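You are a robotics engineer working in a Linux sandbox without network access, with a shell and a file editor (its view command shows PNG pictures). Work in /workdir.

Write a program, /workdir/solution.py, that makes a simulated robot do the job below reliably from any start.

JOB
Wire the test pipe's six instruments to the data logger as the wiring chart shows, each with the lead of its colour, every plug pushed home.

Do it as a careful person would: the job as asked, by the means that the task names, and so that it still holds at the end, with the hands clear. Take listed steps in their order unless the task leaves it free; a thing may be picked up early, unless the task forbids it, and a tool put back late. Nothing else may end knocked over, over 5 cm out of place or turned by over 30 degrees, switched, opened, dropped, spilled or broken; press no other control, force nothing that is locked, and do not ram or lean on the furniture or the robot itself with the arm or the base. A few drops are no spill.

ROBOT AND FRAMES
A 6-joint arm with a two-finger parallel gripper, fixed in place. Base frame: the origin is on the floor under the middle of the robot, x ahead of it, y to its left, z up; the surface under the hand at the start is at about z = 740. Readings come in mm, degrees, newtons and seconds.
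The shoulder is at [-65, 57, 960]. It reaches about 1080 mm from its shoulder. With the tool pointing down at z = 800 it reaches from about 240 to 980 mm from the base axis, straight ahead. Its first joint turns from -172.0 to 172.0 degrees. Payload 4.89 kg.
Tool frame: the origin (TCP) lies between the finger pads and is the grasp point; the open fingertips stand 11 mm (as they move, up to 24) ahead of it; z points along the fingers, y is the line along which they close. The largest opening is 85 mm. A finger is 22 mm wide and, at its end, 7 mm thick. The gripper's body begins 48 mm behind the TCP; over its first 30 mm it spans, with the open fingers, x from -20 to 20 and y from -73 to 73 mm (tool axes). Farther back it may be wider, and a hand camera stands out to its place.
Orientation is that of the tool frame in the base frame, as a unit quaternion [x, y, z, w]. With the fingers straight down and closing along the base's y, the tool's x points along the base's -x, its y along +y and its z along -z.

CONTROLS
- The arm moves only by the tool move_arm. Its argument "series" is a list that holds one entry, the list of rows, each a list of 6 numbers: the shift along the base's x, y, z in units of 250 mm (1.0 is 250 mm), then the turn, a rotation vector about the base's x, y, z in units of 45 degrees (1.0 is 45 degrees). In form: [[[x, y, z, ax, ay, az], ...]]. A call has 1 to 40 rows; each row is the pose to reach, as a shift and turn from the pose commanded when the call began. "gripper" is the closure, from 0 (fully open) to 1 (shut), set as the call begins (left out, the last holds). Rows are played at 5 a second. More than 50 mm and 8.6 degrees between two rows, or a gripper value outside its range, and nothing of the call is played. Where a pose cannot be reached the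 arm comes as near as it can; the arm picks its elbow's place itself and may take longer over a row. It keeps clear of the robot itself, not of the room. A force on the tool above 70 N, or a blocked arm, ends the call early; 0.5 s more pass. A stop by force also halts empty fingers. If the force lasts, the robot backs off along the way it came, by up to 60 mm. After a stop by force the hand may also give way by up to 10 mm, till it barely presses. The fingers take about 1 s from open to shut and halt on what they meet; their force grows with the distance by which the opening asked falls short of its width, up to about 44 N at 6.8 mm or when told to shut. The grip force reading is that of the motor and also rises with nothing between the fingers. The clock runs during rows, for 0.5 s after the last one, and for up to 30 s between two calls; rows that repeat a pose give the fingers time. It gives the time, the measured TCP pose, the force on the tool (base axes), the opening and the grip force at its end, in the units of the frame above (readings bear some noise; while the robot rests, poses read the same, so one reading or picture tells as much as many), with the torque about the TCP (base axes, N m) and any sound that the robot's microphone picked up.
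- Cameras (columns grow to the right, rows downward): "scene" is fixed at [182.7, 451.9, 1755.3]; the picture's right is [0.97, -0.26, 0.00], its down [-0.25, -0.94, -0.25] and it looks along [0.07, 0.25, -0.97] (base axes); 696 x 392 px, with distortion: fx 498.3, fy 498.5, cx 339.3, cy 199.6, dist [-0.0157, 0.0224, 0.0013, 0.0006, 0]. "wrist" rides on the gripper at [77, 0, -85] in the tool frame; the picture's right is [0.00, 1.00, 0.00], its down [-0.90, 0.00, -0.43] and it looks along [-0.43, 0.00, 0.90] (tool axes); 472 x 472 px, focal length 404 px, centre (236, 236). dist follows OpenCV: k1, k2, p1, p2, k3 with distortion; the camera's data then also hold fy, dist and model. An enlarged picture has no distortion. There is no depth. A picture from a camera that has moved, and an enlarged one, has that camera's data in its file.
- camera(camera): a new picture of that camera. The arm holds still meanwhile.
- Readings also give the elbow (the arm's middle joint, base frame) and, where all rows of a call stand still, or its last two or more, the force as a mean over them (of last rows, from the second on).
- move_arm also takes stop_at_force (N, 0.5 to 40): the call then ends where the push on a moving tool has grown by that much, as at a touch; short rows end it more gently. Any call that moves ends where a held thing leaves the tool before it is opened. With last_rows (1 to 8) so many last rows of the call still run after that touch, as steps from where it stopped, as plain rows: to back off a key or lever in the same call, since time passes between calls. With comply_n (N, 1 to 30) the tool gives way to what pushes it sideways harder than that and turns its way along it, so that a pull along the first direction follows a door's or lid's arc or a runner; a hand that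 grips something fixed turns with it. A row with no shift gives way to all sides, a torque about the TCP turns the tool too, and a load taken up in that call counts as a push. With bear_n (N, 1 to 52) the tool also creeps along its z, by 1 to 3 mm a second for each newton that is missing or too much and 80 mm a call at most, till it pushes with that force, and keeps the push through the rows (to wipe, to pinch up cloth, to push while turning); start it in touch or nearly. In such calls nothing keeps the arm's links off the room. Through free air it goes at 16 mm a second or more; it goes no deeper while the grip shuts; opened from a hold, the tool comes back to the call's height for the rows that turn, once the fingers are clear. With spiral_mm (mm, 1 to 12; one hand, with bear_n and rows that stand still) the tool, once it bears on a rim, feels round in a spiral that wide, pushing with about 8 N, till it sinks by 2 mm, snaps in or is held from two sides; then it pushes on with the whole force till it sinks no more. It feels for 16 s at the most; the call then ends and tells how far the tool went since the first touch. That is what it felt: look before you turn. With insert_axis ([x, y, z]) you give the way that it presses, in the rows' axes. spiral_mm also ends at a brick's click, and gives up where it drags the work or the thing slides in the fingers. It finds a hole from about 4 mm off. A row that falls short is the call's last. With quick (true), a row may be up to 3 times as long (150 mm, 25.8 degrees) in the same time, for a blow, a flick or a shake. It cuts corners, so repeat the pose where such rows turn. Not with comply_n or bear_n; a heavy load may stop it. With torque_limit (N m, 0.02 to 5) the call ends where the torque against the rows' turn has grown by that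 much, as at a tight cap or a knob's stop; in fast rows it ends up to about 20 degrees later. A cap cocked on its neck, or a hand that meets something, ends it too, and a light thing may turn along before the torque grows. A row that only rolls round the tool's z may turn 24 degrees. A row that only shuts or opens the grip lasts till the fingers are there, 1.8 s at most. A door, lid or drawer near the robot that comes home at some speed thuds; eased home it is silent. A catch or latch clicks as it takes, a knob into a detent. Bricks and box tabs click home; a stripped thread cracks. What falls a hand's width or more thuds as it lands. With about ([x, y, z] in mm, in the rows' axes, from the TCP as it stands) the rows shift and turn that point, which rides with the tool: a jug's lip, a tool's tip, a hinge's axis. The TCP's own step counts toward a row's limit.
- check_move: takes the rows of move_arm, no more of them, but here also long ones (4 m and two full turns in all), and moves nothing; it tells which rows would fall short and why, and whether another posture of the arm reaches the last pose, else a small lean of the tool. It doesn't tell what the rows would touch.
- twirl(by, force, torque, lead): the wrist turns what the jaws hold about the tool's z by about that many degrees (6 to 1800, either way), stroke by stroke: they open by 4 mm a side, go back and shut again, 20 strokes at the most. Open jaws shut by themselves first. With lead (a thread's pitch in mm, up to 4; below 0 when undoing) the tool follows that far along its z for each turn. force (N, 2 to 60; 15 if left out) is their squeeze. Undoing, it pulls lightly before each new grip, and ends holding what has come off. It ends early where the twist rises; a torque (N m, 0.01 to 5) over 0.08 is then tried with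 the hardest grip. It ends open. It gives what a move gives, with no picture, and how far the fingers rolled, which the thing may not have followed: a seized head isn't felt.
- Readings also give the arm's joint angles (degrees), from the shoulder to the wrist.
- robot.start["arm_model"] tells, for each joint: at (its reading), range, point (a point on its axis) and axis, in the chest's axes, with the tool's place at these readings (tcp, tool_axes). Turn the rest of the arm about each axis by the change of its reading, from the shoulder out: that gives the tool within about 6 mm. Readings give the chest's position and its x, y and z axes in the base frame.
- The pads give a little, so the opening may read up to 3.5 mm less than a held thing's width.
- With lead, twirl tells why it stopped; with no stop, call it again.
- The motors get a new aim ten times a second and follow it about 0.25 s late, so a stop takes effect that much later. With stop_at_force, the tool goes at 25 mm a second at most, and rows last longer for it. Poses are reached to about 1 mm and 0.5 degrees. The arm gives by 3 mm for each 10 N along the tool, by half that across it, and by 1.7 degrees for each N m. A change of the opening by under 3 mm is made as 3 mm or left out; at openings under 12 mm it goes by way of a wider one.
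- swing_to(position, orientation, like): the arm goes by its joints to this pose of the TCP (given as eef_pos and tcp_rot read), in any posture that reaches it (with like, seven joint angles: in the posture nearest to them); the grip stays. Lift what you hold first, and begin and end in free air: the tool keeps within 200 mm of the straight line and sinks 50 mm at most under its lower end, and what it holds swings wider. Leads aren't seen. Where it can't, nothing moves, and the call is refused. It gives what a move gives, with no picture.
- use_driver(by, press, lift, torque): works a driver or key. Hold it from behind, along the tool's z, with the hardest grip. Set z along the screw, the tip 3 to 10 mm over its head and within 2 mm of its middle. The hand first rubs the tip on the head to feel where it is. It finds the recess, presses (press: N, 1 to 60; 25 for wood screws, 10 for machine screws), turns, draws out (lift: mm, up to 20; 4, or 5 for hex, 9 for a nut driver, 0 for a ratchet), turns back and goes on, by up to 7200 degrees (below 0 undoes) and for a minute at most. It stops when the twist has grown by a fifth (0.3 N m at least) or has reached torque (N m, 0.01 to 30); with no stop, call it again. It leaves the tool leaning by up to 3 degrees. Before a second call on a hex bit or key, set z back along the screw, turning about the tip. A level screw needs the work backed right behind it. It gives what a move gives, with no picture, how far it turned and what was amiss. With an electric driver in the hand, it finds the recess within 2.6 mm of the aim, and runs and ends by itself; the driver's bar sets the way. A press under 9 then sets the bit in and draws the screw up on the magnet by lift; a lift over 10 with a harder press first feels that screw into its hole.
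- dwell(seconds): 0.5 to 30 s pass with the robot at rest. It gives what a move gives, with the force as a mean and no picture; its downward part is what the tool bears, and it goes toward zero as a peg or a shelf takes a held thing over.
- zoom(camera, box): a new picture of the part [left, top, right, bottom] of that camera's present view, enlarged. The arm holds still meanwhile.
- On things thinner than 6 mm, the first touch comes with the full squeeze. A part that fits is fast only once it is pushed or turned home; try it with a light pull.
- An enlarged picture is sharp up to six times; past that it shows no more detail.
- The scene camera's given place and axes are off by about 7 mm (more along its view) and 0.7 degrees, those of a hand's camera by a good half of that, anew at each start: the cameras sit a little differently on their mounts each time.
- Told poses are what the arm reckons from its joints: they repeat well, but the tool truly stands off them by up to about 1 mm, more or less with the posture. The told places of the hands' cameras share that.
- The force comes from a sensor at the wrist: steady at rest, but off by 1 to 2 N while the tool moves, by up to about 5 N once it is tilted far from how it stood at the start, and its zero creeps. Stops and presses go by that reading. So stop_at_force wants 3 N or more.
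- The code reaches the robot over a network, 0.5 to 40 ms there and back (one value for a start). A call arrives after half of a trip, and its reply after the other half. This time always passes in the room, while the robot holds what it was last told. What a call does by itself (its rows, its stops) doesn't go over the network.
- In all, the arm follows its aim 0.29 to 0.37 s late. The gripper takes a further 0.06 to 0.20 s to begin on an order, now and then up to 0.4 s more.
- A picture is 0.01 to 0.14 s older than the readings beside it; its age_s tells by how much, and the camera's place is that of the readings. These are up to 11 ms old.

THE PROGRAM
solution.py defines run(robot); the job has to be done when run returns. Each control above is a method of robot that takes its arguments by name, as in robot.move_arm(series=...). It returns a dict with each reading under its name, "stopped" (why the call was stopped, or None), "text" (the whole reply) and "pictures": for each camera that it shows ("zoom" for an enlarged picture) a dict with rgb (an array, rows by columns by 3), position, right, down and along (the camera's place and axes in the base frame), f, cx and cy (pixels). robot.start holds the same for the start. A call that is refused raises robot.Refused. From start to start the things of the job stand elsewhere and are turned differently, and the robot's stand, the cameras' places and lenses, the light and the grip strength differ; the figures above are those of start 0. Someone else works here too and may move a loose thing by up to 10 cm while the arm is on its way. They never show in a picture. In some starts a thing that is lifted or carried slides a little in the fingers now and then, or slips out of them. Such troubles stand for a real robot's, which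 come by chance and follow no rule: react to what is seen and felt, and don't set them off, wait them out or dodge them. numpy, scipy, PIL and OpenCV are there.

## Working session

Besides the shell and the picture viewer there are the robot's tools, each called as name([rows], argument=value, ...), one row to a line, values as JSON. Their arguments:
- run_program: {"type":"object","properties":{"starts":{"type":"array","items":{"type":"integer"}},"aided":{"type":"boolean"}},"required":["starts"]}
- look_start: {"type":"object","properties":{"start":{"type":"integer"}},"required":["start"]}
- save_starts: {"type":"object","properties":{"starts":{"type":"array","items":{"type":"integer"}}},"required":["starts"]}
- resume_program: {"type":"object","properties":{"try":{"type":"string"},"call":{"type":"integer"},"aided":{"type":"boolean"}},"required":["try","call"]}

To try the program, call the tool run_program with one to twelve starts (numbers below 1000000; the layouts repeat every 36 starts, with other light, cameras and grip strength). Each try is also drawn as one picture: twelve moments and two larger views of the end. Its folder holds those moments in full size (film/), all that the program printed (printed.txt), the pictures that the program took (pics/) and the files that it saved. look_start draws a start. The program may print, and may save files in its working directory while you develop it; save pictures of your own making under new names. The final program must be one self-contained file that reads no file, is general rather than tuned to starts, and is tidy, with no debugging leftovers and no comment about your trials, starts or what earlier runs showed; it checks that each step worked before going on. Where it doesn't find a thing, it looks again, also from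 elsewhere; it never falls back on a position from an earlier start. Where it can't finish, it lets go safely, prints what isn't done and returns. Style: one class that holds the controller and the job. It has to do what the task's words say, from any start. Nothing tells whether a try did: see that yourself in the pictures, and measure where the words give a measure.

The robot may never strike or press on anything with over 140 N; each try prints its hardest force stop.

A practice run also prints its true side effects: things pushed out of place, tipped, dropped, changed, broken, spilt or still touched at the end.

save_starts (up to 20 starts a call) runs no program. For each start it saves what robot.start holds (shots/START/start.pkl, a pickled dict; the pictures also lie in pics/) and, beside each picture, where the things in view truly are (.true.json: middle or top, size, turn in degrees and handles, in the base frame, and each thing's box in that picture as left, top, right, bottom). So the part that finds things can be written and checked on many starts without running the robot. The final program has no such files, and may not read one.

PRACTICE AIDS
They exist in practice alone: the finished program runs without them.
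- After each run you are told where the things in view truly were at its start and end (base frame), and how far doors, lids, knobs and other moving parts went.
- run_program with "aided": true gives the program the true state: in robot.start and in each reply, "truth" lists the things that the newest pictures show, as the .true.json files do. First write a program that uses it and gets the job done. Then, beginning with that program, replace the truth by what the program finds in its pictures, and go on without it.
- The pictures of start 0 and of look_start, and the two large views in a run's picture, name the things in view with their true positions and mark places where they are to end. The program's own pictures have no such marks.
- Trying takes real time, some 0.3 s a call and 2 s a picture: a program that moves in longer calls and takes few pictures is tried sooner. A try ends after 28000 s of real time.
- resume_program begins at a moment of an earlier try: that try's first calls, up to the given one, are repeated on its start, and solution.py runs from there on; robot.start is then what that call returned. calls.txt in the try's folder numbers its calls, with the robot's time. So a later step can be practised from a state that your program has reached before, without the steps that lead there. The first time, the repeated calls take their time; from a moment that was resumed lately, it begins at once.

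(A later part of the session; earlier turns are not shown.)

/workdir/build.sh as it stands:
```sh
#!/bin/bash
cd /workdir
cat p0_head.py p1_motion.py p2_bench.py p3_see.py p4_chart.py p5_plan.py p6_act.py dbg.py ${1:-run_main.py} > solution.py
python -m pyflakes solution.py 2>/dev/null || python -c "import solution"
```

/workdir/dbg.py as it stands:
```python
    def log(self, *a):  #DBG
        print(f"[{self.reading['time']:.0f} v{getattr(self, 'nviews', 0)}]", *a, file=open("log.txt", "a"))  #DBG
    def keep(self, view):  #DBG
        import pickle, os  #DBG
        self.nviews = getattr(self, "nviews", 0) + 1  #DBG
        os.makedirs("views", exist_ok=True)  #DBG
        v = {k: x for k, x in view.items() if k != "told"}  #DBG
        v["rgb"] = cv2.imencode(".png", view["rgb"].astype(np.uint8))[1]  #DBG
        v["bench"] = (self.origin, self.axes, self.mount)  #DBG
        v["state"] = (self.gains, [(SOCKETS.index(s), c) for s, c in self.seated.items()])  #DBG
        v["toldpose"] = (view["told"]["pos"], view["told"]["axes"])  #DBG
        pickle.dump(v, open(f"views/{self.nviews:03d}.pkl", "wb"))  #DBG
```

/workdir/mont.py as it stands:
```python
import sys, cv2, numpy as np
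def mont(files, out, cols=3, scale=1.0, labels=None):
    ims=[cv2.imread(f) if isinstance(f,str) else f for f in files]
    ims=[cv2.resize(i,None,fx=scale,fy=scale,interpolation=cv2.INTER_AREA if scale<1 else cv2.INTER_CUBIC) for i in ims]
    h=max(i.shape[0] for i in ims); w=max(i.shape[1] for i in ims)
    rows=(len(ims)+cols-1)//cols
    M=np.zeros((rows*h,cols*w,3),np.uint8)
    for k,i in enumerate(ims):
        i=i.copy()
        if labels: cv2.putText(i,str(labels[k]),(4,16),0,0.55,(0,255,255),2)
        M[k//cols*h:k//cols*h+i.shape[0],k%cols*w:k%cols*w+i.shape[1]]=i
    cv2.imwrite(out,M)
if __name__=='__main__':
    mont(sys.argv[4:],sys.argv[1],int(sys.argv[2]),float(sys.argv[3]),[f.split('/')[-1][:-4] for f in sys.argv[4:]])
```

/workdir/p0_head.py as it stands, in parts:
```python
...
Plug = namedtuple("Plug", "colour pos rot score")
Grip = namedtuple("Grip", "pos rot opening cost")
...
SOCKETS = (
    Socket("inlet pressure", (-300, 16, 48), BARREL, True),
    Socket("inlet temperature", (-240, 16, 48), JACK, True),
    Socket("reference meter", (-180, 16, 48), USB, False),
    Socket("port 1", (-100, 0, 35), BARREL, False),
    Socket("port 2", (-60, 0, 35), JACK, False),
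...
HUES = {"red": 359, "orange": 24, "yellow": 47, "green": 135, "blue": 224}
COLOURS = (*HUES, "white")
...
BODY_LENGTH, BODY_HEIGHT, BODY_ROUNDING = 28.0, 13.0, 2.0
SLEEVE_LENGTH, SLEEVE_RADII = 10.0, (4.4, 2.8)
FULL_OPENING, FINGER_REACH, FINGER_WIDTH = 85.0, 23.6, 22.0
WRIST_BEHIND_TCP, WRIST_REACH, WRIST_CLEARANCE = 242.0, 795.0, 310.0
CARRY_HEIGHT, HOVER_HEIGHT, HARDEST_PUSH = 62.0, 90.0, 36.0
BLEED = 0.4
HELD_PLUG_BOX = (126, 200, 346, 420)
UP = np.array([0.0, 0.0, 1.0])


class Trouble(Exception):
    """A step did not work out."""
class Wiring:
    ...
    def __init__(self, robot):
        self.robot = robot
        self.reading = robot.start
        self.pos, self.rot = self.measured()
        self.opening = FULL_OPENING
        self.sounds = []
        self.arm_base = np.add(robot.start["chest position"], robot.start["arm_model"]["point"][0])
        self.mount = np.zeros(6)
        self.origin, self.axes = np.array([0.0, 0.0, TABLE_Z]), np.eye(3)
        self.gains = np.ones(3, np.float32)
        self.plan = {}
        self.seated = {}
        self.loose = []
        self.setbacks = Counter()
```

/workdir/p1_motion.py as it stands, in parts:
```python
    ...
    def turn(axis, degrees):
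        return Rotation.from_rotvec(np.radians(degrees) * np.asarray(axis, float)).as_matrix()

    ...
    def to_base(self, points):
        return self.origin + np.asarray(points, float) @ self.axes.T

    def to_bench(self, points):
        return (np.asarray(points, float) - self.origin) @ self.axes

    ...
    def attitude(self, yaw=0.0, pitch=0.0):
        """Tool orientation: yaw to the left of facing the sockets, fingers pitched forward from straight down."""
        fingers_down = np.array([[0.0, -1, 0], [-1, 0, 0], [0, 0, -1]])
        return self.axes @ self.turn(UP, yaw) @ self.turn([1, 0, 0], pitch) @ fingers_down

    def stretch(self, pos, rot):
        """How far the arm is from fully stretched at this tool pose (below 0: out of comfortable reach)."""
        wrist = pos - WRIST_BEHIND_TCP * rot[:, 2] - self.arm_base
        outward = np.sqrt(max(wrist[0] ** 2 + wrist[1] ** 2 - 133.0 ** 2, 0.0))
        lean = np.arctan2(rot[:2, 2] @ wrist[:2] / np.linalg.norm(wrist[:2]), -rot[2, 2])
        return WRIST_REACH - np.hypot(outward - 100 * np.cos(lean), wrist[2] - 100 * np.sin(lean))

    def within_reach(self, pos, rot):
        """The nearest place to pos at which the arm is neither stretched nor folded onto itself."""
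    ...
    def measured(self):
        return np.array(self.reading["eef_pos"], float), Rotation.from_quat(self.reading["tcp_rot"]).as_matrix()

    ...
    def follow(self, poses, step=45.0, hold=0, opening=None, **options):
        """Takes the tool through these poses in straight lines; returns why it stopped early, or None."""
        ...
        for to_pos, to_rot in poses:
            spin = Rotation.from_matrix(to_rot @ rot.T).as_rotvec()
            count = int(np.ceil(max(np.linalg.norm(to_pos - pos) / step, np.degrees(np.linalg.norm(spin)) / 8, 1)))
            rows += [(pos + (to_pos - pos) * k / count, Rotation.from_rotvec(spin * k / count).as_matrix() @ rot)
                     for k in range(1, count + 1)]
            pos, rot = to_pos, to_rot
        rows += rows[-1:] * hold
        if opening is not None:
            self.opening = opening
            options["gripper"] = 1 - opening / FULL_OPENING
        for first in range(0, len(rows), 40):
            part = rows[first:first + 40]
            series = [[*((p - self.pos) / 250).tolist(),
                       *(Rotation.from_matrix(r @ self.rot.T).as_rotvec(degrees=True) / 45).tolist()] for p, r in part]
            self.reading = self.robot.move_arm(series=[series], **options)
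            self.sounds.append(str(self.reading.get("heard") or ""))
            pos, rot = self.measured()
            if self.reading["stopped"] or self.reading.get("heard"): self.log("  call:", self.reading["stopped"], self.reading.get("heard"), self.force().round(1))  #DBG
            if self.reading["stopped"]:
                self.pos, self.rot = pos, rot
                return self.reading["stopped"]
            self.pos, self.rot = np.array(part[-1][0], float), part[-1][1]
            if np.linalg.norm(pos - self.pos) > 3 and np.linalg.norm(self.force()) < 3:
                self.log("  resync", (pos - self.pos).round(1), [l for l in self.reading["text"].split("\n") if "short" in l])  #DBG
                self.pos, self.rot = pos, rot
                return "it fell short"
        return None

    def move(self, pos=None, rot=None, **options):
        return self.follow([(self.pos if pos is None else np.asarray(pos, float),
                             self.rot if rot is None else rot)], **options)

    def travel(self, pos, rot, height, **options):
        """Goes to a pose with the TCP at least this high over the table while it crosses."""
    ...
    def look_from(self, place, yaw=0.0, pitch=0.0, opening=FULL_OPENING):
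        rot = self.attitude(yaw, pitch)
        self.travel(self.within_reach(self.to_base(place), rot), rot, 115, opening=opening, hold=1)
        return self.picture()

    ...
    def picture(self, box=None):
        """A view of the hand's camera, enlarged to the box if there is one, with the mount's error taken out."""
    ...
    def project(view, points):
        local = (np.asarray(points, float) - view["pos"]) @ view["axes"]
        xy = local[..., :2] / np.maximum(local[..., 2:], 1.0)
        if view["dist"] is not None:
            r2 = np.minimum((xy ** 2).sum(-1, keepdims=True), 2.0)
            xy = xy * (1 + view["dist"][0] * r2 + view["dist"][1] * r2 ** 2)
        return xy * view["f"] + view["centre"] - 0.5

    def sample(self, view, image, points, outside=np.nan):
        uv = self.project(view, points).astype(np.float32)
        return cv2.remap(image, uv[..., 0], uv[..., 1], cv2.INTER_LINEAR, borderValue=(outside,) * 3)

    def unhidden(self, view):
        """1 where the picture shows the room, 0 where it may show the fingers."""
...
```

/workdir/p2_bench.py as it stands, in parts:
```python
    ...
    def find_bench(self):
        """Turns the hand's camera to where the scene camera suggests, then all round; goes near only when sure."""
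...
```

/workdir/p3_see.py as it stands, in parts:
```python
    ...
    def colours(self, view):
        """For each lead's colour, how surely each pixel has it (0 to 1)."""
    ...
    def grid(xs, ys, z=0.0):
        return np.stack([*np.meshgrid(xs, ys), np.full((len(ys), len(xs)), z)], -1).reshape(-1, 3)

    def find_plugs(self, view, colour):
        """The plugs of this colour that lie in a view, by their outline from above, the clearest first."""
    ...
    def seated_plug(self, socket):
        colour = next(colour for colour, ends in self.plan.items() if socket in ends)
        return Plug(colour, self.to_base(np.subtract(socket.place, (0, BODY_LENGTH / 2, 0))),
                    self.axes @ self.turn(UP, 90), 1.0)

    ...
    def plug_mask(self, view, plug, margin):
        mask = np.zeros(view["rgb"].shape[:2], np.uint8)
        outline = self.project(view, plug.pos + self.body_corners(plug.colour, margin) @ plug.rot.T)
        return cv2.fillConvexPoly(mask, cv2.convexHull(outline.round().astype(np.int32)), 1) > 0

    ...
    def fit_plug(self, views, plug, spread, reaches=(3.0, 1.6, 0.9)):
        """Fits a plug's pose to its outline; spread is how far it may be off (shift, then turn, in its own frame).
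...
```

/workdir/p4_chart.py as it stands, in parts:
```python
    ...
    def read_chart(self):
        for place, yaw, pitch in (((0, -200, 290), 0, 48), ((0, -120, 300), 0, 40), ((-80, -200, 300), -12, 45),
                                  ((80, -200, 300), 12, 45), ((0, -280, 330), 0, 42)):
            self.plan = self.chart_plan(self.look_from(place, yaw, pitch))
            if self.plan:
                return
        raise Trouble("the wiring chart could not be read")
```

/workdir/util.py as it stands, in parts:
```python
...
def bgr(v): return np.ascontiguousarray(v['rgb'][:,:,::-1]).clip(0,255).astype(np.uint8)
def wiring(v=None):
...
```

```bash
cd /workdir && python - <<'EOF'
import re
s=open('p1_motion.py').read()
s=s.replace('''            if np.linalg.norm(pos - self.pos) > 3 and np.linalg.norm(self.force()) < 3:
                self.log("  resync", (pos - self.pos).round(1), [l for l in self.reading["text"].split("\\n") if "short" in l])  #DBG
                self.pos, self.rot = pos, rot
                return "it fell short"
        return None
''','''            if np.linalg.norm(pos - self.pos) > 8 and np.linalg.norm(self.force()) < 5:
                self.log("  resync", (pos - self.pos).round(1), [l for l in self.reading["text"].split("\\n") if "short" in l])  #DBG
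                aim = self.pos
                self.settle()
                if np.linalg.norm(self.pos - aim) > 8:
                    return "it fell short"
        return None

    def settle(self):
        """Waits till the arm rests in free air, and counts further moves from where it then stands."""
        for _ in range(5):
            before = self.measured()[0]
            self.reading = self.robot.dwell(seconds=0.5)
            if np.linalg.norm(self.measured()[0] - before) < 0.5:
                break
        self.pos, self.rot = self.measured()
''')
s=s.replace('''            self.opening = opening
            options["gripper"] = 1 - opening / FULL_OPENING
''','''            self.opening = float(np.clip(opening, 0, FULL_OPENING))
            options["gripper"] = 1 - self.opening / FULL_OPENING
''')
s=s.replace('''            if self.reading["stopped"] or self.reading.get("heard"): self.log("  call:", self.reading["stopped"], self.reading.get("heard"), self.force().round(1))  #DBG''',
'''            if self.reading["stopped"] or self.reading.get("heard") not in (None, "snap"): self.log("  call:", str(self.reading["stopped"])[:70], self.reading.get("heard"), self.force().round(1))  #DBG''')
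s=s.replace('''115, opening=opening, hold=1)
        return self.picture()''','''115, opening=opening)
        self.settle()
        return self.picture()''')
open('p1_motion.py','w').write(s)

s=open('p0_head.py').read()
s=s.replace("SLEEVE_LENGTH, SLEEVE_RADII = 10.0, (4.4, 2.8)\n","SLEEVE_LENGTH, SLEEVE_RADII = 10.0, (4.4, 2.8)\nCORD_LENGTH, CORD_WIDTH, CORD_STEP = 345.0, 4.0, 6.0\n")
s=s.replace("        self.loose = []\n","        self.loose = []\n        self.overview = []\n")
open('p0_head.py','w').write(s)
EOF
cat > p5_plan.py <<'EOF'

    # ---------------------------------------------------------------- surveying the table

    def open_sockets(self, colour):
        return [socket for socket in self.plan[colour] if socket not in self.seated]

    def other_plugs(self, plug):
        every = self.loose + [self.seated_plug(socket) for socket in self.seated]
        return [other for other in every if other.colour != plug.colour or not self.overlap(plug, other)]

    @staticmethod
    def overlap(plug, other):
        along, across, up = np.abs((other.pos - plug.pos) @ plug.rot)
        return along < 24 and across < 9 and up < 20

    @staticmethod
    def other_colours(colour):
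        return tuple(other for other in COLOURS if other != colour)

    def loose_plugs(self, views, colour):
        wanted, found, kept = len(self.open_sockets(colour)), [], []
        for view in views if wanted else []:
            for plug in self.find_plugs(view, colour):
                fit = self.fit_plug([view], plug, LYING_FLAT)
                found.append(fit._replace(score=(plug.score + fit.score) / 2))
        for plug in sorted(found, key=lambda plug: -plug.score):
            if plug.score > 0.6 and not any(self.overlap(plug, other) for other in kept):
                kept.append(plug)
        return kept[:wanted]

    def survey(self):
        """Looks over the table, farther afield where a plug is missing, and notes the loose plugs."""
        side = 1 if self.to_bench(self.pos)[0] < 0 else -1
        self.overview = []
        for places in (((-260, -198), (0, -198), (260, -198)), ((390, -110), (130, -110), (-130, -110), (-390, -110))):
            self.overview += [self.look_from((side * x, y, 368), 0, -15) for x, y in places]
            self.loose = [plug for colour in self.plan for plug in self.loose_plugs(self.overview, colour)]
            if len(self.loose) + len(self.seated) == len(SOCKETS):
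                break

    def seen(self, views, colours, points, without=None):
        """How surely each point shows one of these colours, taken from the view that looks most steeply on it."""
        shape = np.shape(points)[:-1]
        points = np.reshape(points, (1, -1, 3))
        values, slants = [], []
        for view in views:
            key = (colours, None if without is None else without.pos.tobytes())
            if key not in view:
                image = np.max([self.colours(view)[colour] for colour in colours], 0)
                if without is not None:
                    image[self.plug_mask(view, without, 1.5)] = 0
                view[key] = np.where(self.unhidden(view) > 0, image, np.nan).astype(np.float32)
            values.append(self.sample(view, view[key], points)[0])
            ray = points[0] - view["pos"]
            slants.append(np.where(np.isnan(values[-1]), np.inf, np.hypot(*ray[:, :2].T) / np.abs(ray[:, 2])))
        return np.nan_to_num(np.take_along_axis(np.array(values), np.argmin(slants, 0)[None], 0)).reshape(shape)

    def trace(self, plug):
        """Follows the cord from a plug; returns points along it and the cord's heading at each."""
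        point = plug.pos - plug.rot[:, 0] * (BODY_LENGTH / 2 + SLEEVE_LENGTH)
        heading, floor = np.arctan2(-plug.rot[1, 0], -plug.rot[0, 0]), self.origin[2] + CORD_WIDTH / 2
        kink, bend = (a.reshape(-1, 1) for a in np.meshgrid(np.linspace(-0.5, 0.5, 11), np.linspace(-0.06, 0.06, 9)))
        points, headings, ahead = [point], [heading], np.arange(1, 13) * CORD_STEP / 3
        while len(points) * CORD_STEP < CORD_LENGTH:
            angles = heading + kink + bend * ahead
            arcs = point + np.cumsum(CORD_STEP / 3 * np.stack([np.cos(angles), np.sin(angles), 0 * angles], -1), 1)
            sag = np.exp(-(((len(points) - 1) * CORD_STEP + ahead) / 70) ** 2)
            arcs[..., 2] = floor + (points[0][2] - floor) * sag
            own = self.seen(self.overview, (plug.colour,), arcs)
            scores = np.maximum(own, 0.5 * self.seen(self.overview, self.other_colours(plug.colour), arcs)).mean(1)
            best = (scores - 0.25 * np.abs(kink[:, 0]) - 1.5 * np.abs(bend[:, 0])).argmax()
            if own[best].mean() < 0.15:
                break
            point, heading = arcs[best, 2], angles[best, 2]
            points.append(point)
            headings.append(heading)
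        return np.array(points), np.array(headings)

    def crowding(self, colour, place, ahead):
        """How bad a spot this is for a plug to lie on, pointing this way."""
        frame = np.array([ahead, np.cross(UP, ahead), UP]).T
        patch = np.r_[place[:2], self.origin[2] + 3] + self.grid(np.arange(-24, 33, 3.0), np.arange(-24, 25, 3.0)) @ frame.T
        x, y, _ = self.to_bench(place)
        astray = max(y + 75, 0) / 25 + max(-300 - y, 0) / 25 + max(abs(x) - 340, 0) / 25
        return (8 * self.seen(self.overview, self.other_colours(colour), patch).mean() + astray
                + max(abs(self.yaw_of(ahead)) - 90, 0) / 60)

    def slack(self, colour, point, length):
        """How much of this length of cord is to spare between a point and the lead's seated plug, if it has one."""
        ends = [self.to_base(socket.place) - self.axes[:, 1] * (BODY_LENGTH + SLEEVE_LENGTH)
                for socket in self.plan[colour] if socket in self.seated]
        return min([length - np.linalg.norm(end - point) for end in ends], default=np.inf)

    # ---------------------------------------------------------------- choosing what to take, and how

    def yaw_of(self, direction):
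        x, y, _ = direction @ self.axes
        return np.degrees(np.arctan2(-x, y))

    def collides(self, pos, rot, opening, plug):
        """Whether the hand, coming down to this pose, would meet the rig or a plug other than this one."""
        hand = [(x * (12.5 if up < 36 else 22), side * (opening / 2 + share * (9 + 0.8 * max(up - 8, 0))), FINGER_REACH - up)
                for x in np.linspace(-1, 1, 5) for side in (-1, 1) for share in (-0.1, 0.5, 1) for up in range(0, 72, 7)]
        points = pos + np.array(hand) @ rot.T
        x, y, z = self.to_bench(points).T
        hit = (np.abs(x) < 345) & (y > np.where(np.abs(x) < 146, -1, 15)) & (z < 76)
        for other in self.other_plugs(plug):
            along, across, up = ((points - other.pos) @ other.rot).T
            kind = self.kind(other.colour)
            radius = np.where(np.abs(along) < BODY_LENGTH / 2 + 0.5, kind.width / 2, max(kind.hole[0], 3.5))
            hit |= (along > -26) & (along < BODY_LENGTH / 2 + kind.pin) & (np.abs(across) < radius) & (up < 8)
        return hit.any()

    def grip_on(self, views, plug, point, yaw, pitch, width):
        """A grip round a plug's body or its cord at a point; the cost tells how much is in the fingers' way."""
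        rot, flat, opening = self.attitude(yaw, pitch), self.axes @ self.turn(UP, yaw + 90), max(width + 8, 16)
        along, thin = np.linspace(-13, 13, 14), width <= CORD_WIDTH
        beside = np.array([self.grid(along, side * np.linspace(width / 2 + 2.5, opening / 2 + 8, 6), -2) for side in (-1, 1)])
        beside = self.seen(views, self.other_colours(plug.colour) if thin else COLOURS, point + beside @ flat.T, plug)
        over = self.grid(along, np.linspace(-0.3, 0.3, 4) * width, width / 2)
        over = self.seen(views, self.other_colours(plug.colour), point + over @ flat.T)
        clutter = beside.mean(1).max()
        clearance = -1.0 if thin else max(4.6 if clutter > 0.03 else 1.5, point[2] - self.origin[2] - 5.5)
        tip = np.r_[point[:2], self.origin[2] + clearance + FINGER_WIDTH / 2 * abs(np.sin(np.radians(pitch)))]
        pos = tip - FINGER_REACH * rot[:, 2]
        if abs(yaw) > 140 or self.stretch(pos, rot) < 0 or self.collides(pos, rot, opening, plug):
            return Grip(pos, rot, opening, np.inf)
        return Grip(pos, rot, opening, clutter * (12 if thin else 1.5) + 12 * max(over.mean() - 0.02, 0))

    def pitch_for(self, socket):
        """The least forward lean of the fingers with which the arm reaches a socket."""
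        for pitch in range(6, 26, 2):
            rot = self.attitude(0, pitch)
            if self.stretch(self.to_base(socket.place) - 20 * rot[:, 2], rot) > 0:
                break
        return pitch

    def plugging_grip(self, views, plug, socket):
        """The best grip from which the plug can go straight into the socket."""
        least, yaw, width = self.pitch_for(socket), self.yaw_of(plug.rot[:, 0]), self.kind(plug.colour).width
        tilt = np.degrees(np.arcsin(plug.rot[2, 0]))
        grips = []
        for extra in (0, 6, 12):
            for back in (1.5, 4.5, 7.5):
                pitch = np.clip(least + extra + tilt, -5, 28)
                grip = self.grip_on(views, plug, plug.pos - back * plug.rot[:, 0], yaw, pitch, width)
                grips.append(grip._replace(cost=grip.cost + 0.01 * (back + extra) + (abs(tilt) > 14)))
        return min(grips, key=lambda grip: grip.cost)

    def socket_for(self, plug):
        """The socket for a loose plug, so that its lead ends up without a loop."""
        sockets = self.open_sockets(plug.colour)
        if len(sockets) == 1:
            return sockets[0]
        _, headings = self.trace(plug)
        turning = headings[-1] - headings[0]
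        if abs(turning) < 1.5:
            mate = [other for other in self.loose if other.colour == plug.colour and other is not plug]
            turning = (mate[0].pos - plug.pos) @ self.axes[:, 0] if mate else turning
        return sockets[0] if turning > 0 else sockets[1]

    def choose(self):
        """The next colour, plug and socket: a started lead first, then a clear one that will cover few other plugs."""
        options = []
        for colour, (left, right) in self.plan.items():
            plugs, wanted = [plug for plug in self.loose if plug.colour == colour], self.open_sockets(colour)
            covered = sum(left.place[0] - 15 < x < right.place[0] + 15 and y > -190 for x, y, _ in
                          (self.to_bench(plug.pos) for plug in self.loose if plug.colour != colour))
            order = 0.7 * self.setbacks[colour] + (len(wanted) == 2) * (4 + 0.15 * covered)
            if wanted and not plugs:
                options.append((order + 2.5, len(options), colour, None, wanted[0]))
            for plug in plugs:
                socket = self.socket_for(plug)
                outward = (socket.place[0] - self.to_bench(plug.pos)[0]) * (1 if socket == right else -1)
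                cost = min(self.plugging_grip(self.overview, plug, socket).cost, 1.0) + 3 * max(0.85 - plug.score, 0)
                options.append((order + cost - np.clip(outward, -150, 70) / 300, len(options), colour, plug, socket))
        self.log("options", " ".join(f"{p.colour[0]}({self.to_bench(p.pos)[0]:.0f},{self.to_bench(p.pos)[1]:.0f},{self.yaw_of(p.rot[:,0]):.0f}|{p.score:.2f})>{s.place[0]}:{c:.2f}" if p else f"{k}?:{c:.2f}" for c, _, k, p, s in sorted(options)))  #DBG
        return min(options)[2:]
EOF
cat > p6_act.py <<'EOF'

    # ---------------------------------------------------------------- taking and putting down

    def hover(self, point, yaw, pitch, opening):
        """Brings the fingers over a point of the table; returns the view from there."""
        rot = self.attitude(yaw, pitch)
        tip = np.r_[point[:2], self.origin[2] + HOVER_HEIGHT]
        self.travel(self.within_reach(tip - FINGER_REACH * rot[:, 2], rot), rot, HOVER_HEIGHT + 35, opening=opening)
        self.settle()
        return self.picture()

    def inspect(self, plug, pitch):
        """Looks at a plug from beside and from straight over it; returns its pose and the two views."""
        yaw = self.yaw_of(plug.rot[:, 0])
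        yaw = yaw if abs(yaw) < 140 else yaw - np.copysign(180, yaw)
        flat = self.axes @ self.turn(UP, yaw + 90)
        side = 60 if flat[:, 1] @ (self.arm_base - plug.pos) > 0 else -60
        place = self.to_bench(plug.pos + flat @ [10 - pitch * 1.5, side, 0])
        views = [self.look_from((*place[:2], 135), yaw, pitch, 40)]
        near = [other for other in self.find_plugs(views[0], plug.colour) if self.overlap(plug, other)
                and other.rot[:, 0] @ plug.rot[:, 0] > 0.8]
        plug = self.fit_plug(views, near[0] if near else plug, LYING_FLAT)
        if plug.score > 0.3:
            views.append(self.hover(plug.pos, yaw, pitch, 40))
            free, plug = self.fit_plug(views, plug, LYING_ANYHOW), self.fit_plug(views, plug, LYING_FLAT)
            self.log("inspect", plug.colour, self.to_bench(free.pos).round(1), Rotation.from_matrix(self.axes.T @ free.rot).as_euler("ZYX", degrees=True).round(1), round(free.score, 2), round(plug.score, 2))  #DBG
            if free.pos[2] - plug.pos[2] > 1.5 or abs(free.rot[2, 0]) > 0.1:
                plug = free
        if plug.score <= 0.3:
            raise Trouble(f"the {plug.colour} plug is not where it was seen")
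        return plug, views

    def grasp(self, grip, widths):
        """Goes down on a grip and shuts the fingers, which must then stand within these widths."""
        self.move(grip.pos + UP * (self.pos[2] - grip.pos[2]), grip.rot, opening=grip.opening, hold=2)
        if self.move(grip.pos, step=5, hold=1, stop_at_force=6) and self.pos[2] > grip.pos[2] + 3:
            raise Trouble("the fingers met something on the way down")
        force = self.force().round(1)  #DBG
        self.move(opening=0)
        self.log("grasp", self.to_bench(self.measured()[0]).round(1), round(grip.cost, 2), force, self.force().round(1), self.reading["grip_width"], self.reading["finger_force"])  #DBG
        if not widths[0] < self.reading["grip_width"] < widths[1]:
            raise Trouble("the fingers did not shut on what they were meant to")

    def let_go(self):
        """Eases any push, opens the fingers a little and lifts the hand straight up."""
        self.move(*self.measured())
        if self.opening == 0:
            self.move(opening=max(self.reading["grip_width"] + 8, 16))
        self.move(np.r_[self.pos[:2], max(self.pos[2], self.origin[2] + HOVER_HEIGHT + 25)], step=15)

    def put_down(self, held):
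        """Lays the held plug on a clear spot of the table, drawing it backward as it comes down."""
        x, y, _ = self.to_bench(self.in_room(held).pos)
        spots = [self.to_base((x + dx, depth, BODY_HEIGHT / 2)) for dx in range(-120, 121, 20) for depth in range(-260, -79, 20)]
        spot = self.to_bench(min(spots, key=lambda spot: self.crowding(held.colour, spot, self.axes[:, 1])
                                 + np.linalg.norm(self.to_bench(spot)[:2] - (x, y)) / 400
                                 + max(70 - self.slack(held.colour, spot, CORD_LENGTH), 0) / 10))
        self.log("put down", spot.round())  #DBG
        away = self.pos + self.axes[:, 1] * min(-55 - y, 0)
        over, rot = self.tool_pose(held, (spot[0], spot[1] + 35, CARRY_HEIGHT))
        self.follow([(away, self.rot), (np.r_[away[:2], over[2]], self.rot), (over, rot)], step=10, stop_at_force=12)
        low = self.origin[2] + FINGER_REACH * -self.rot[2, 2] + FINGER_WIDTH / 2 * abs(self.rot[2, 0]) + 1.5
        self.move(np.r_[self.pos[:2], low + 6], step=5, stop_at_force=6)
        self.move(self.pos - 35 * self.axes[:, 1], step=5, stop_at_force=6)
        self.move(np.r_[self.pos[:2], low], step=2, stop_at_force=4)

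    def tug(self, colour, plug):
        """Draws a plug that can't be taken where it lies, or can't be made out, into the open by its cord."""
        if plug is None:
            mates = [self.seated_plug(socket) for socket in self.plan[colour] if socket in self.seated]
            if not mates:
                raise Trouble(f"the {colour} lead is not in sight")
            path = self.trace(mates[0])[0][::-1]
            plug = Plug(colour, path[0], np.eye(3), 0.0)
        else:
            path = np.r_[[plug.pos - k * CORD_STEP * plug.rot[:, 0] for k in range(4)], self.trace(plug)[0]]
        options = []
        for k in range(6, min(len(path) - 3, 40)):
            ahead = (path[k - 2] - path[k + 2]) * [1, 1, 0]
            ahead /= np.linalg.norm(ahead)
            yaw = (self.yaw_of(ahead) + 90) % 180 - 90
            cost = self.grip_on(self.overview, plug, path[k], yaw, 0, CORD_WIDTH).cost + k / 30
            for swing in range(-60, 61, 20) if cost < np.inf else []:
                for steps in (8, 12, 17):
                    way = np.r_[path[:k], path[k] - np.outer(np.arange(steps + 1) * CORD_STEP, self.turn(UP, swing) @ ahead)]
                    pointing = (way[steps] - way[steps + 4]) * [1, 1, 0]
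                    spot = self.crowding(colour, way[steps], pointing / np.linalg.norm(pointing))
                    taut = max(25 - self.slack(colour, way[-1], CORD_LENGTH - (k - 4) * CORD_STEP), 0) / 10
                    options.append((cost + spot + taut + abs(swing) / 200 + steps / 100, k, yaw, swing, tuple(way[-1] - path[k])))
        if not options:
            raise Trouble(f"the {colour} cord can't be taken anywhere")
        cost, k, yaw, swing, pull = min(options)
        self.log("tug", colour, round(cost, 2), k, self.to_bench(path[k]).round(), round(yaw), swing, (np.array(pull) @ self.axes).round())  #DBG
        view = self.hover(path[k], yaw, 0, 40)
        frames = [(aside, yaw + skew) for aside in np.arange(-12, 12.5, 1) for skew in range(-20, 21, 5)]
        strips = [path[k] + self.grid(np.arange(-12, 13, 3.0), aside + np.array([-1.5, 0, 1.5]))
                  @ (self.axes @ self.turn(UP, angle + 90)).T for aside, angle in frames]
        cover = self.seen([view], (colour,), np.array(strips)).mean(1)
        best = (cover - 0.01 * np.abs(frames)[:, 0]).argmax()
        if cover[best] < 0.5:
            raise Trouble(f"the {colour} cord is not where it was seen")
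        grip = self.grip_on([view], plug, strips[best].mean(0), frames[best][1], 0, CORD_WIDTH)
        self.grasp(grip, (1.0, 7.0))
        self.follow([(self.pos + 6 * UP, self.rot), (self.pos + 6 * UP + pull, self.turn(UP, swing) @ self.rot)],
                    step=5, stop_at_force=8)
        self.log("tugged", self.force().round(1), self.reading["grip_width"])  #DBG
        self.picture()  #DBG
        self.let_go()

    # ---------------------------------------------------------------- plugging in

    def in_hand(self, plug):
        """A plug's pose in the tool's frame, given that the pads square it."""
        pos, rot = self.measured()
        ahead = plug.rot[:, 0] @ rot * [1, 0, 1]
        ahead /= np.linalg.norm(ahead)
        across = np.array([0, np.sign(plug.rot[:, 1] @ rot[:, 1]), 0])
        return plug._replace(pos=(plug.pos - pos) @ rot, rot=np.array([ahead, across, np.cross(ahead, across)]).T)

    def in_room(self, held):
        pos, rot = self.measured()
        return held._replace(pos=pos + rot @ held.pos, rot=rot @ held.rot)

    def look_at_held(self, held):
        """Measures how the plug sits in the fingers now, and makes sure that no cord hangs over its pin."""
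        view, expected = self.picture(HELD_PLUG_BOX), self.in_room(held)
        plug = self.fit_plug([view], expected, HELD_AS_TAKEN, (4.0, 2.0, 1.0))
        pos, rot = self.measured()  #DBG
        before = self.grid(BODY_LENGTH / 2 + np.arange(3.5, self.kind(held.colour).pin), np.arange(-4, 4.5), 6)
        vivid = np.max([self.colours(view)[colour] for colour in HUES], 0)
        draped = self.sample(view, vivid, (plug.pos + before @ plug.rot.T)[None], 0.0).mean()
        self.log("held", ((plug.pos - expected.pos) @ plug.rot).round(2), Rotation.from_matrix(expected.rot.T @ plug.rot).as_rotvec(degrees=True).round(1), round(plug.score, 2), ((plug.pos - pos) @ rot).round(1), round(draped, 2))  #DBG
        if plug.score < 0.4:
            raise Trouble(f"the {held.colour} plug sits badly in the fingers")
        if draped > 0.15:
            raise Trouble(f"a cord hangs over the {held.colour} plug")
        return self.in_hand(plug)

    def tool_pose(self, held, place):
        """The tool pose that puts the held plug at this place of the bench, level and facing the sockets."""
        rot = self.axes @ self.turn(UP, 90) @ held.rot.T
        return self.to_base(place) - rot @ held.pos, rot

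    def before_socket(self, held, socket, gap, aside=(0, 0)):
        """The tool pose that leaves this gap between the plug's body and the socket's face."""
        return self.tool_pose(held, np.add(socket.place, (aside[0], -BODY_LENGTH / 2 - gap, aside[1])))

    def offset(self, held, socket):
        """The gap between the held plug's body and the socket's face, and how far it stands aside and above."""
        x, y, z = self.to_bench(self.in_room(held).pos) - socket.place
        return -y - BODY_LENGTH / 2, (x, z)

    def carry(self, held, socket, backward):
        """Draws the held plug back this far, lifts it over the others and brings it just before its socket."""
        plug = self.in_room(held)
        drawn = 2 * UP - backward * plug.rot[:, 0] * [1, 1, 0]
        _, y, z = self.to_bench(plug.pos + drawn)
        lifted = self.pos + drawn + UP * (CARRY_HEIGHT - z)
        arrival, rot = self.before_socket(held, socket, socket.kind.pin + 7)
        poses = [(self.pos + 2 * UP, self.rot), (self.pos + drawn, self.rot), (lifted, self.rot),
                 (lifted + self.axes[:, 1] * min(-55 - y, 0), self.rot),
                 self.tool_pose(held, (socket.place[0], -55, CARRY_HEIGHT)),
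                 (arrival + UP * (CARRY_HEIGHT - socket.place[2]), rot), (arrival, rot)]
        stopped = self.follow(poses, step=15, stop_at_force=9)
        if stopped or self.reading["grip_width"] < self.kind(held.colour).width - 3.5:
            raise Trouble(f"the {held.colour} plug did not arrive ({stopped})")
        self.settle()

    def enter(self, held, socket, aside):
        """Feeds the pin to the socket; returns whether it went in."""
        pin = socket.kind.pin
        self.move(*self.before_socket(held, socket, pin + 3, aside), step=5)
        self.settle()
        self.move(*self.before_socket(held, socket, pin + 2, aside))
        self.move(*self.before_socket(held, socket, pin - 7, aside), step=2, hold=2)
        self.log("enter", aside, round(pin - self.offset(held, socket)[0], 1), np.round(self.offset(held, socket)[1], 1), (self.force() @ self.axes).round(1))  #DBG
        return self.offset(held, socket)[0] < pin - 2.5

    def push_home(self, held, socket):
        """Pushes the entered plug on, yielding sideways, till it snaps in or the force is used up."""
        self.sounds.clear()
        for beyond in (2, 5, 8, 11, 14):
            self.move(*self.before_socket(held, socket, -beyond, self.offset(held, socket)[1]), step=2, hold=2)
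            self.log("push", beyond, round(self.offset(held, socket)[0], 1), np.round(self.offset(held, socket)[1], 1), (self.force() @ self.axes).round(1), self.sounds[-1])  #DBG
            snapped, push = any("snap" in sound for sound in self.sounds), -self.force() @ self.axes[:, 1]
            if (snapped and push > 12) or push > HARDEST_PUSH - 6:
                break
        return snapped

    def plug_in(self, held, socket):
        """Feels for the socket's mouth round where it should be, and pushes the plug home."""
        pushes = 0
        for aside in ((0, 0), (0, 2), (0, -2), (0, 4), (0, -4), (2.5, 0), (-2.5, 0)):
            if self.enter(held, socket, aside):
                if self.push_home(held, socket):
                    return
                pushes += 1
            self.picture(HELD_PLUG_BOX)  #DBG
            self.move(self.measured()[0] - self.axes[:, 1] * (socket.kind.pin + 3 - self.offset(held, socket)[0]), step=3)
            if pushes == 2:
                break
        raise Trouble(f"the {held.colour} plug does not go into {socket.name}")

    # ---------------------------------------------------------------- the job

    def wire_next(self):
        """Seats one more plug, or makes one easier to take."""
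        self.survey()
        colour, plug, socket = self.choose()
        self.setbacks[colour] += 1
        if plug is None or self.setbacks[colour] % 3 == 0:
            return self.tug(colour, plug)
        plug, views = self.inspect(plug, self.pitch_for(socket))
        grip, width = self.plugging_grip(views, plug, socket), self.kind(colour).width
        if grip.cost > 0.8:
            self.log("blocked", grip.cost)  #DBG
            return self.tug(colour, plug)
        nose = plug.pos + self.grid(np.arange(4, 38, 2.0), np.arange(-10, 11, 2.0), 3) @ plug.rot.T
        covered = self.seen(views, tuple(HUES), nose, plug).mean() > 0.02
        self.grasp(grip, (width - 1.2, width + 1.2))
        held = self.in_hand(plug)
        held.pos[1] = 0
        try:
            self.carry(held, socket, 35 if covered else 0)
            held = self.look_at_held(held)
            self.plug_in(held, socket)
        except Trouble as trouble:
            self.log("TROUBLE (held)", trouble)  #DBG
            if self.reading["grip_width"] > CORD_WIDTH / 2:
                self.put_down(held)
            raise
        self.seated[socket], self.setbacks[colour] = colour, 0
        self.log("SEATED", colour, socket.name, covered)  #DBG
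        self.let_go()

    def work(self):
        self.find_bench()
        self.read_chart()
        for _ in range(26):
            if len(self.seated) == len(SOCKETS):
                break
            try:
                self.wire_next()
            except Trouble as trouble:
                self.log("TROUBLE", trouble)  #DBG
                self.let_go()
        for x in (-240, -60, 60, 240):
            self.look_from((x, -10, 150), 0, -10)
        print("seated", len(self.seated))
EOF
python - <<'EOF'
s=open('/workdir/p0_head.py').read()
s=s.replace("CARRY_HEIGHT, HOVER_HEIGHT, HARDEST_PUSH = 62.0, 90.0, 36.0","CARRY_HEIGHT, HOVER_HEIGHT, HARDEST_PUSH = 62.0, 78.0, 36.0")
s=s.replace("BLEED = 0.4\n","""BLEED = 0.4
LYING_FLAT, LYING_ANYHOW = (4, 4, 0.05, 0.1, 0.1, 10), (4, 4, 4, 8, 8, 10)
HELD_AS_TAKEN = (1.5, 0.5, 0.2, 0.3, 0.3, 1)
""")
open('/workdir/p0_head.py','w').write(s)
EOF
./build.sh
cat > t_plan.py <<'EOF'
from util import *
from mont import mont
import time, sys, solution as S
ims=[]
for run,ns in (('010_start0',(92,93,94)),('010_start0',(75,76,77)),('010_start18',(58,59,60))):
    vs=[view('runs/'+run,n) for n in ns]; w=wiring(vs[0]); w.overview=vs
    w.loose=[p for c in w.plan for p in w.loose_plugs(vs,c)]
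    c,p,s=w.choose()
    class Stop(Exception): pass
    def hov(*a): raise Stop
    w.hover=hov
    for c in w.plan:
        if len(w.open_sockets(c))==1:
            ps=[p for p in w.loose if p.colour==c]; t=time.time()
            try: w.tug(c,ps[0] if ps else None)
            except Stop: print(time.time()-t)
    for v in vs:
        im=bgr(v)
        for p in w.loose+[w.seated_plug(s) for s in w.seated if len(w.open_sockets(w.seated[s]))==1]:
            pts,h=w.trace(p)
            cv2.polylines(im,[w.project(v,pts).round().astype(np.int32)],False,(255,0,255) if p.score<1 else (255,255,0),1)
        ims.append(im)
mont(ims,'tmp/a.png',3)
EOF
python t_plan.py
```

```text
options o(32,-28,26|0.82)>60:1.19 white?:2.50
tug orange 0.42 6 [ 48. -60.   6.] 26 20 [ 52. -50.   0.]
0.3006894588470459
tug white 0.32 6 [ 165. -161.    2.] 74 0 [ 69. -19.   0.]
0.2944915294647217
options o(32,-27,25|0.82)>60:1.17 w(177,-152,-8|0.99)>300:3.78 w(114,-145,-7|0.86)>100:4.51
tug orange 0.42 6 [ 47. -60.   6.] 25 20 [ 51. -51.   0.]
0.16294598579406738
options r(-205,-13,-4|0.98)>-300:0.77 w(134,-108,16|0.98)>100:3.90 w(195,-88,16|0.95)>300:4.35 y(-26,-52,-39|0.97)>-60:4.64 b(-143,-152,-0|0.98)>-180:4.80 b(-116,-141,20|0.74)>20:5.24 y(-223,-19,24|0.98)>-240:5.39Traceback (most recent call last):
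  File "/workdir/t_plan.py", line 15, in <module>
    try: w.tug(c,ps[0] if ps else None)
         ~~~~~^^^^^^^^^^^^^^^^^^^^^^^^^
  File "/workdir/solution.py", line 898, in tug
    raise Trouble(f"the {colour} cord can't be taken anywhere")
solution.Trouble: the red cord can't be taken anywhere
```

View /workdir/tmp/a.png

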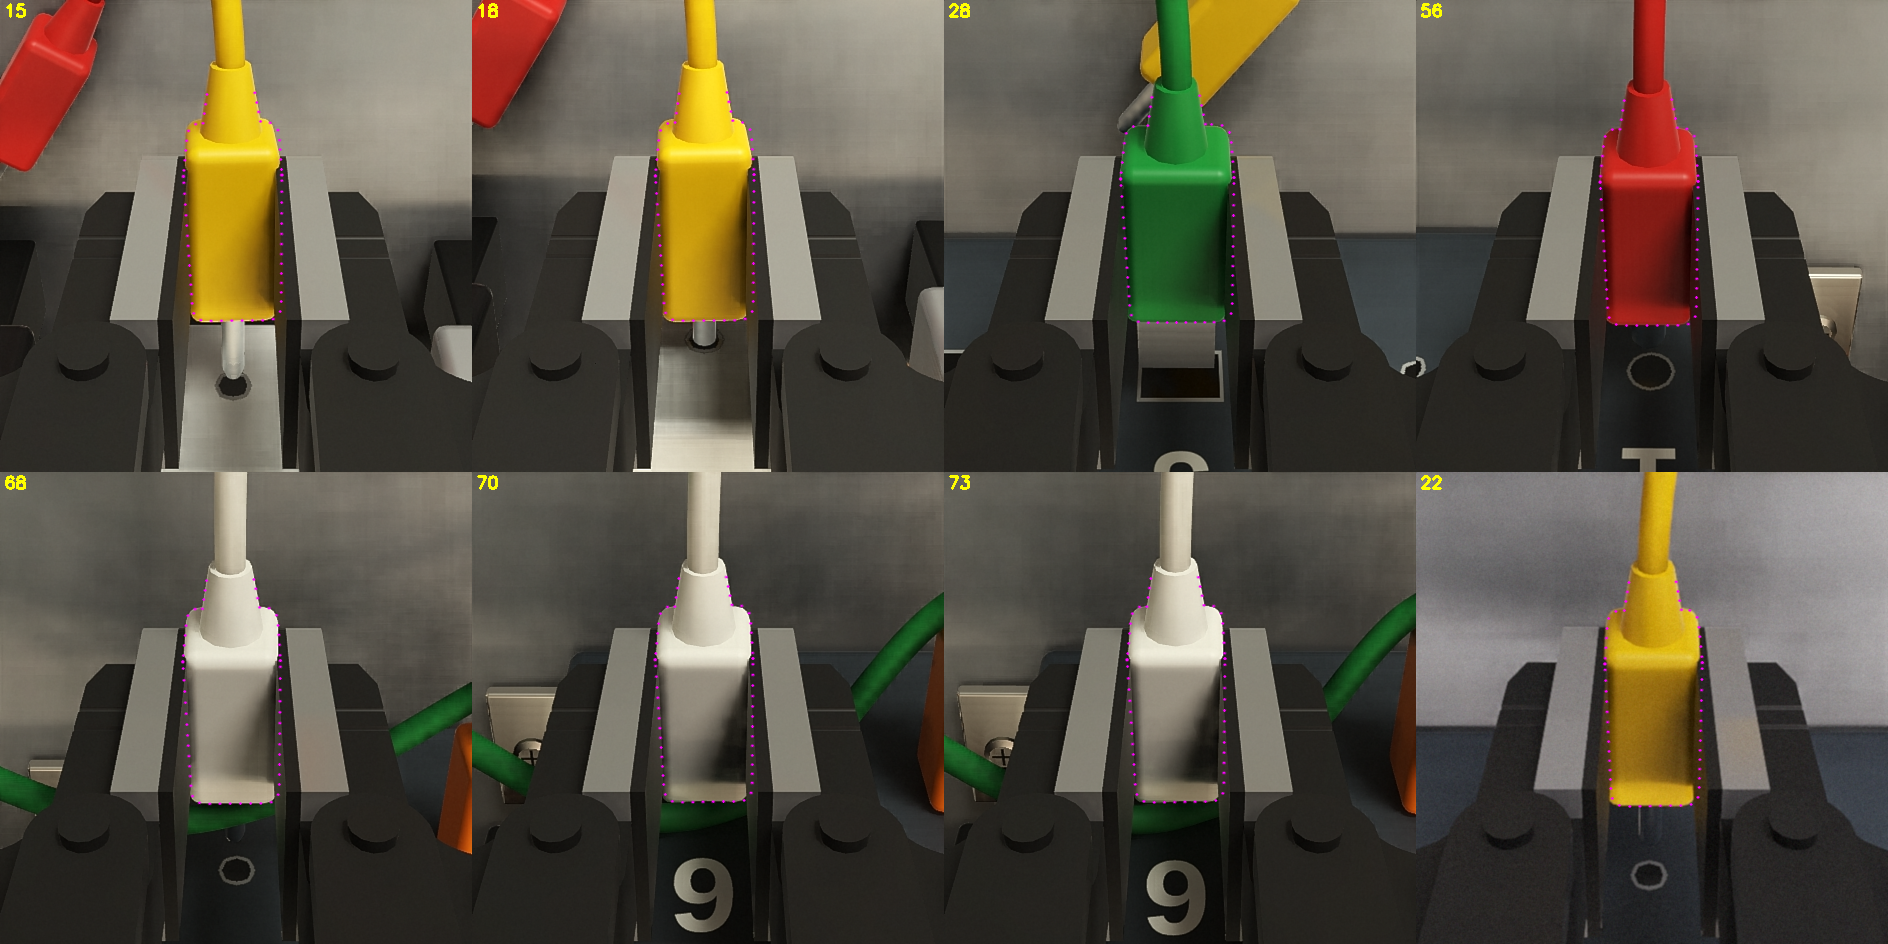

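```bash
cd /workdir && sed -i 's/            except Stop: print(time.time()-t)/            except (Stop,S.Trouble) as e: print(e)/' t_plan.py && python t_plan.py | tail -1
```

```text
the red cord can't be taken anywhere
```

View /workdir/tmp/a.png

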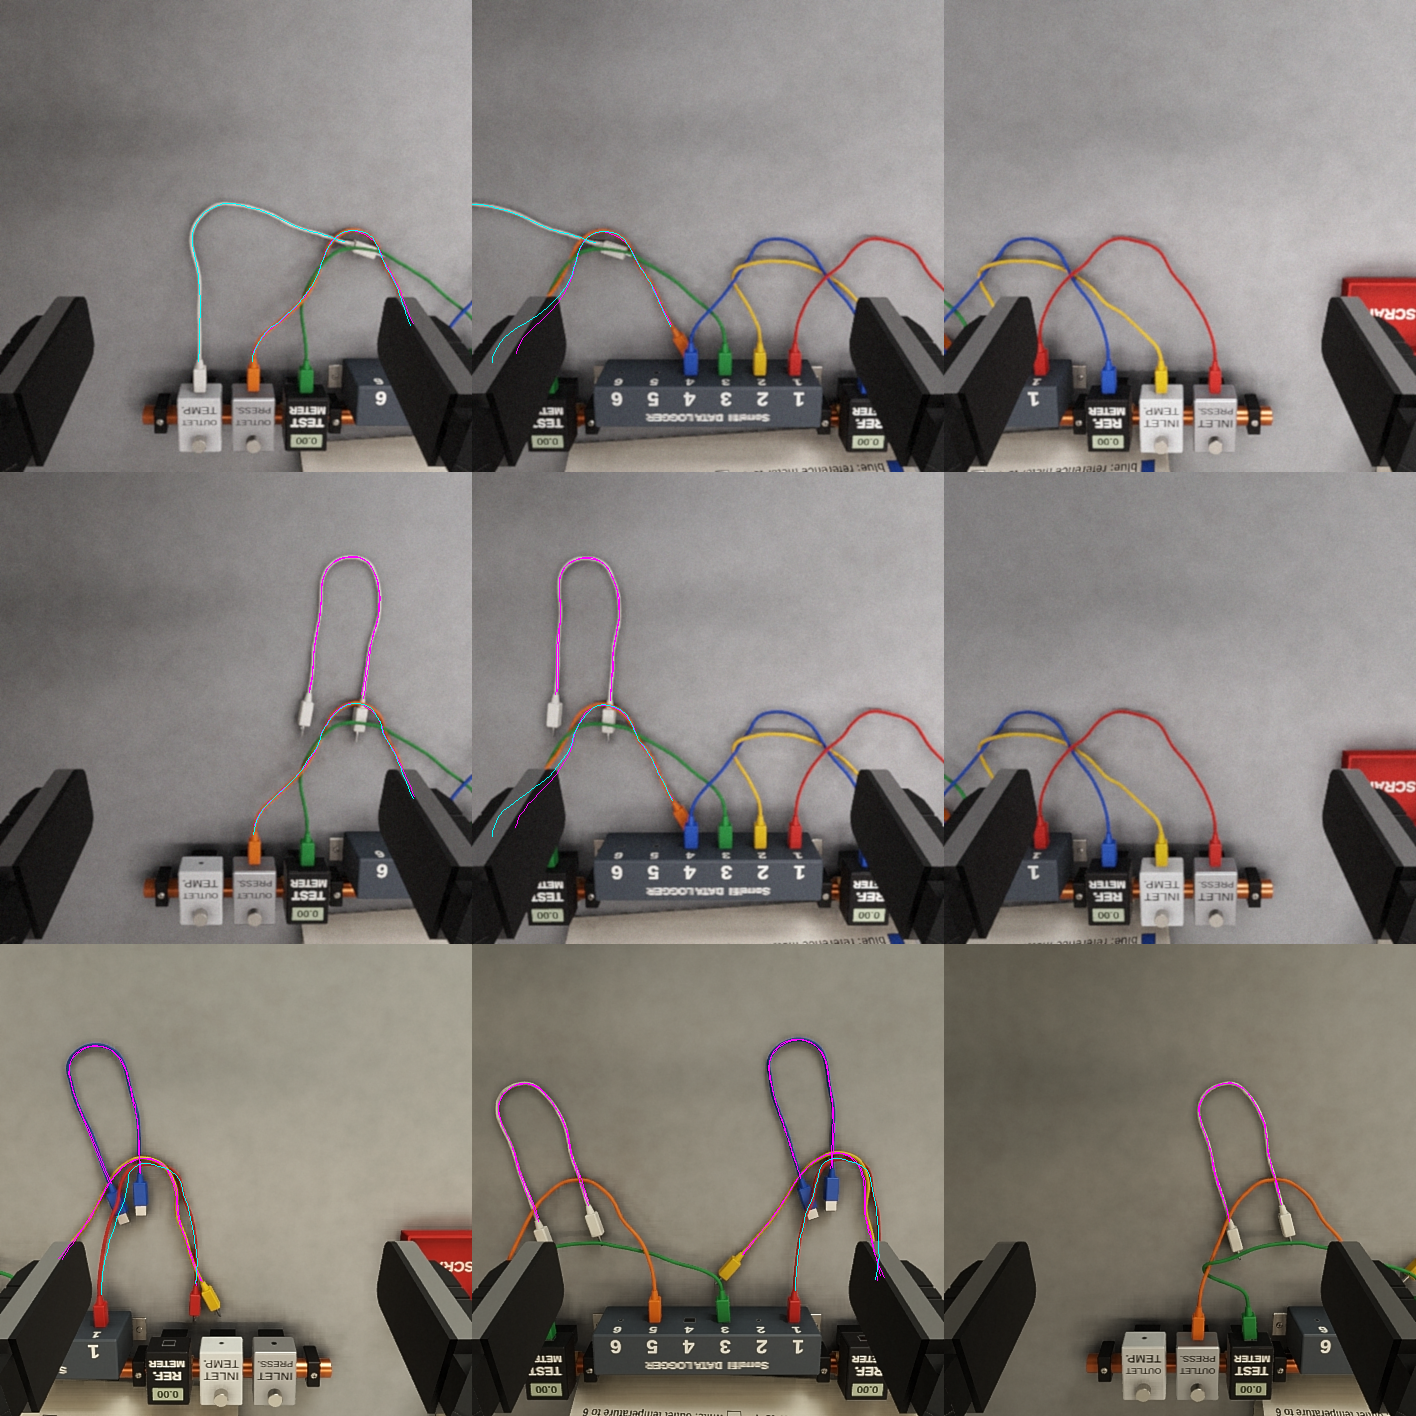

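```bash
cd /workdir && python - <<'EOF'
s=open('p5_plan.py').read()
s=s.replace('''        while len(points) * CORD_STEP < CORD_LENGTH:
''','''        shown = 1
        while len(points) * CORD_STEP < CORD_LENGTH and len(points) < shown + 20:
''')
s=s.replace('''            if own[best].mean() < 0.15:
                break
''','''            if scores[best] < 0.15:
                break
''')
s=s.replace('''            headings.append(heading)
        return np.array(points), np.array(headings)''','''            headings.append(heading)
            shown = len(points) if own[best, :3].mean() > 0.4 else shown
        return np.array(points[:shown]), np.array(headings[:shown])''')
open('p5_plan.py','w').write(s)
EOF
./build.sh; python t_plan.py | grep -v options
cat > summ.py <<'EOF'
import sys,glob,re
for d in sorted(sum([glob.glob(f'runs/{a}*') for a in sys.argv[1:]],[])):
    L=open(d+'/log.txt').read().split('\n')
    n=sum('SEATED' in l for l in L); ent=sum('] enter' in l for l in L)
    print('==',d,'seated',n,'enters',ent,'end',L[-2][:12])
    for l in L:
        if re.search(r'TROUBLE|tug |blocked|call:|resync|put down|MISS|REPUSH',l) or re.search(r'enter \((?!0, 0)',l): print('   ',l[:150])
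EOF
```

```text
tug orange 0.42 6 [ 48. -60.   6.] 26 20 [ 52. -50.   0.]

tug white 0.32 6 [ 165. -161.    2.] 74 0 [ 69. -19.   0.]

tug orange 0.42 6 [ 47. -60.   6.] 25 20 [ 51. -51.   0.]

tug red 6.25 19 [-200. -126.    3.] 16 0 [ 28. -98.   0.]
```

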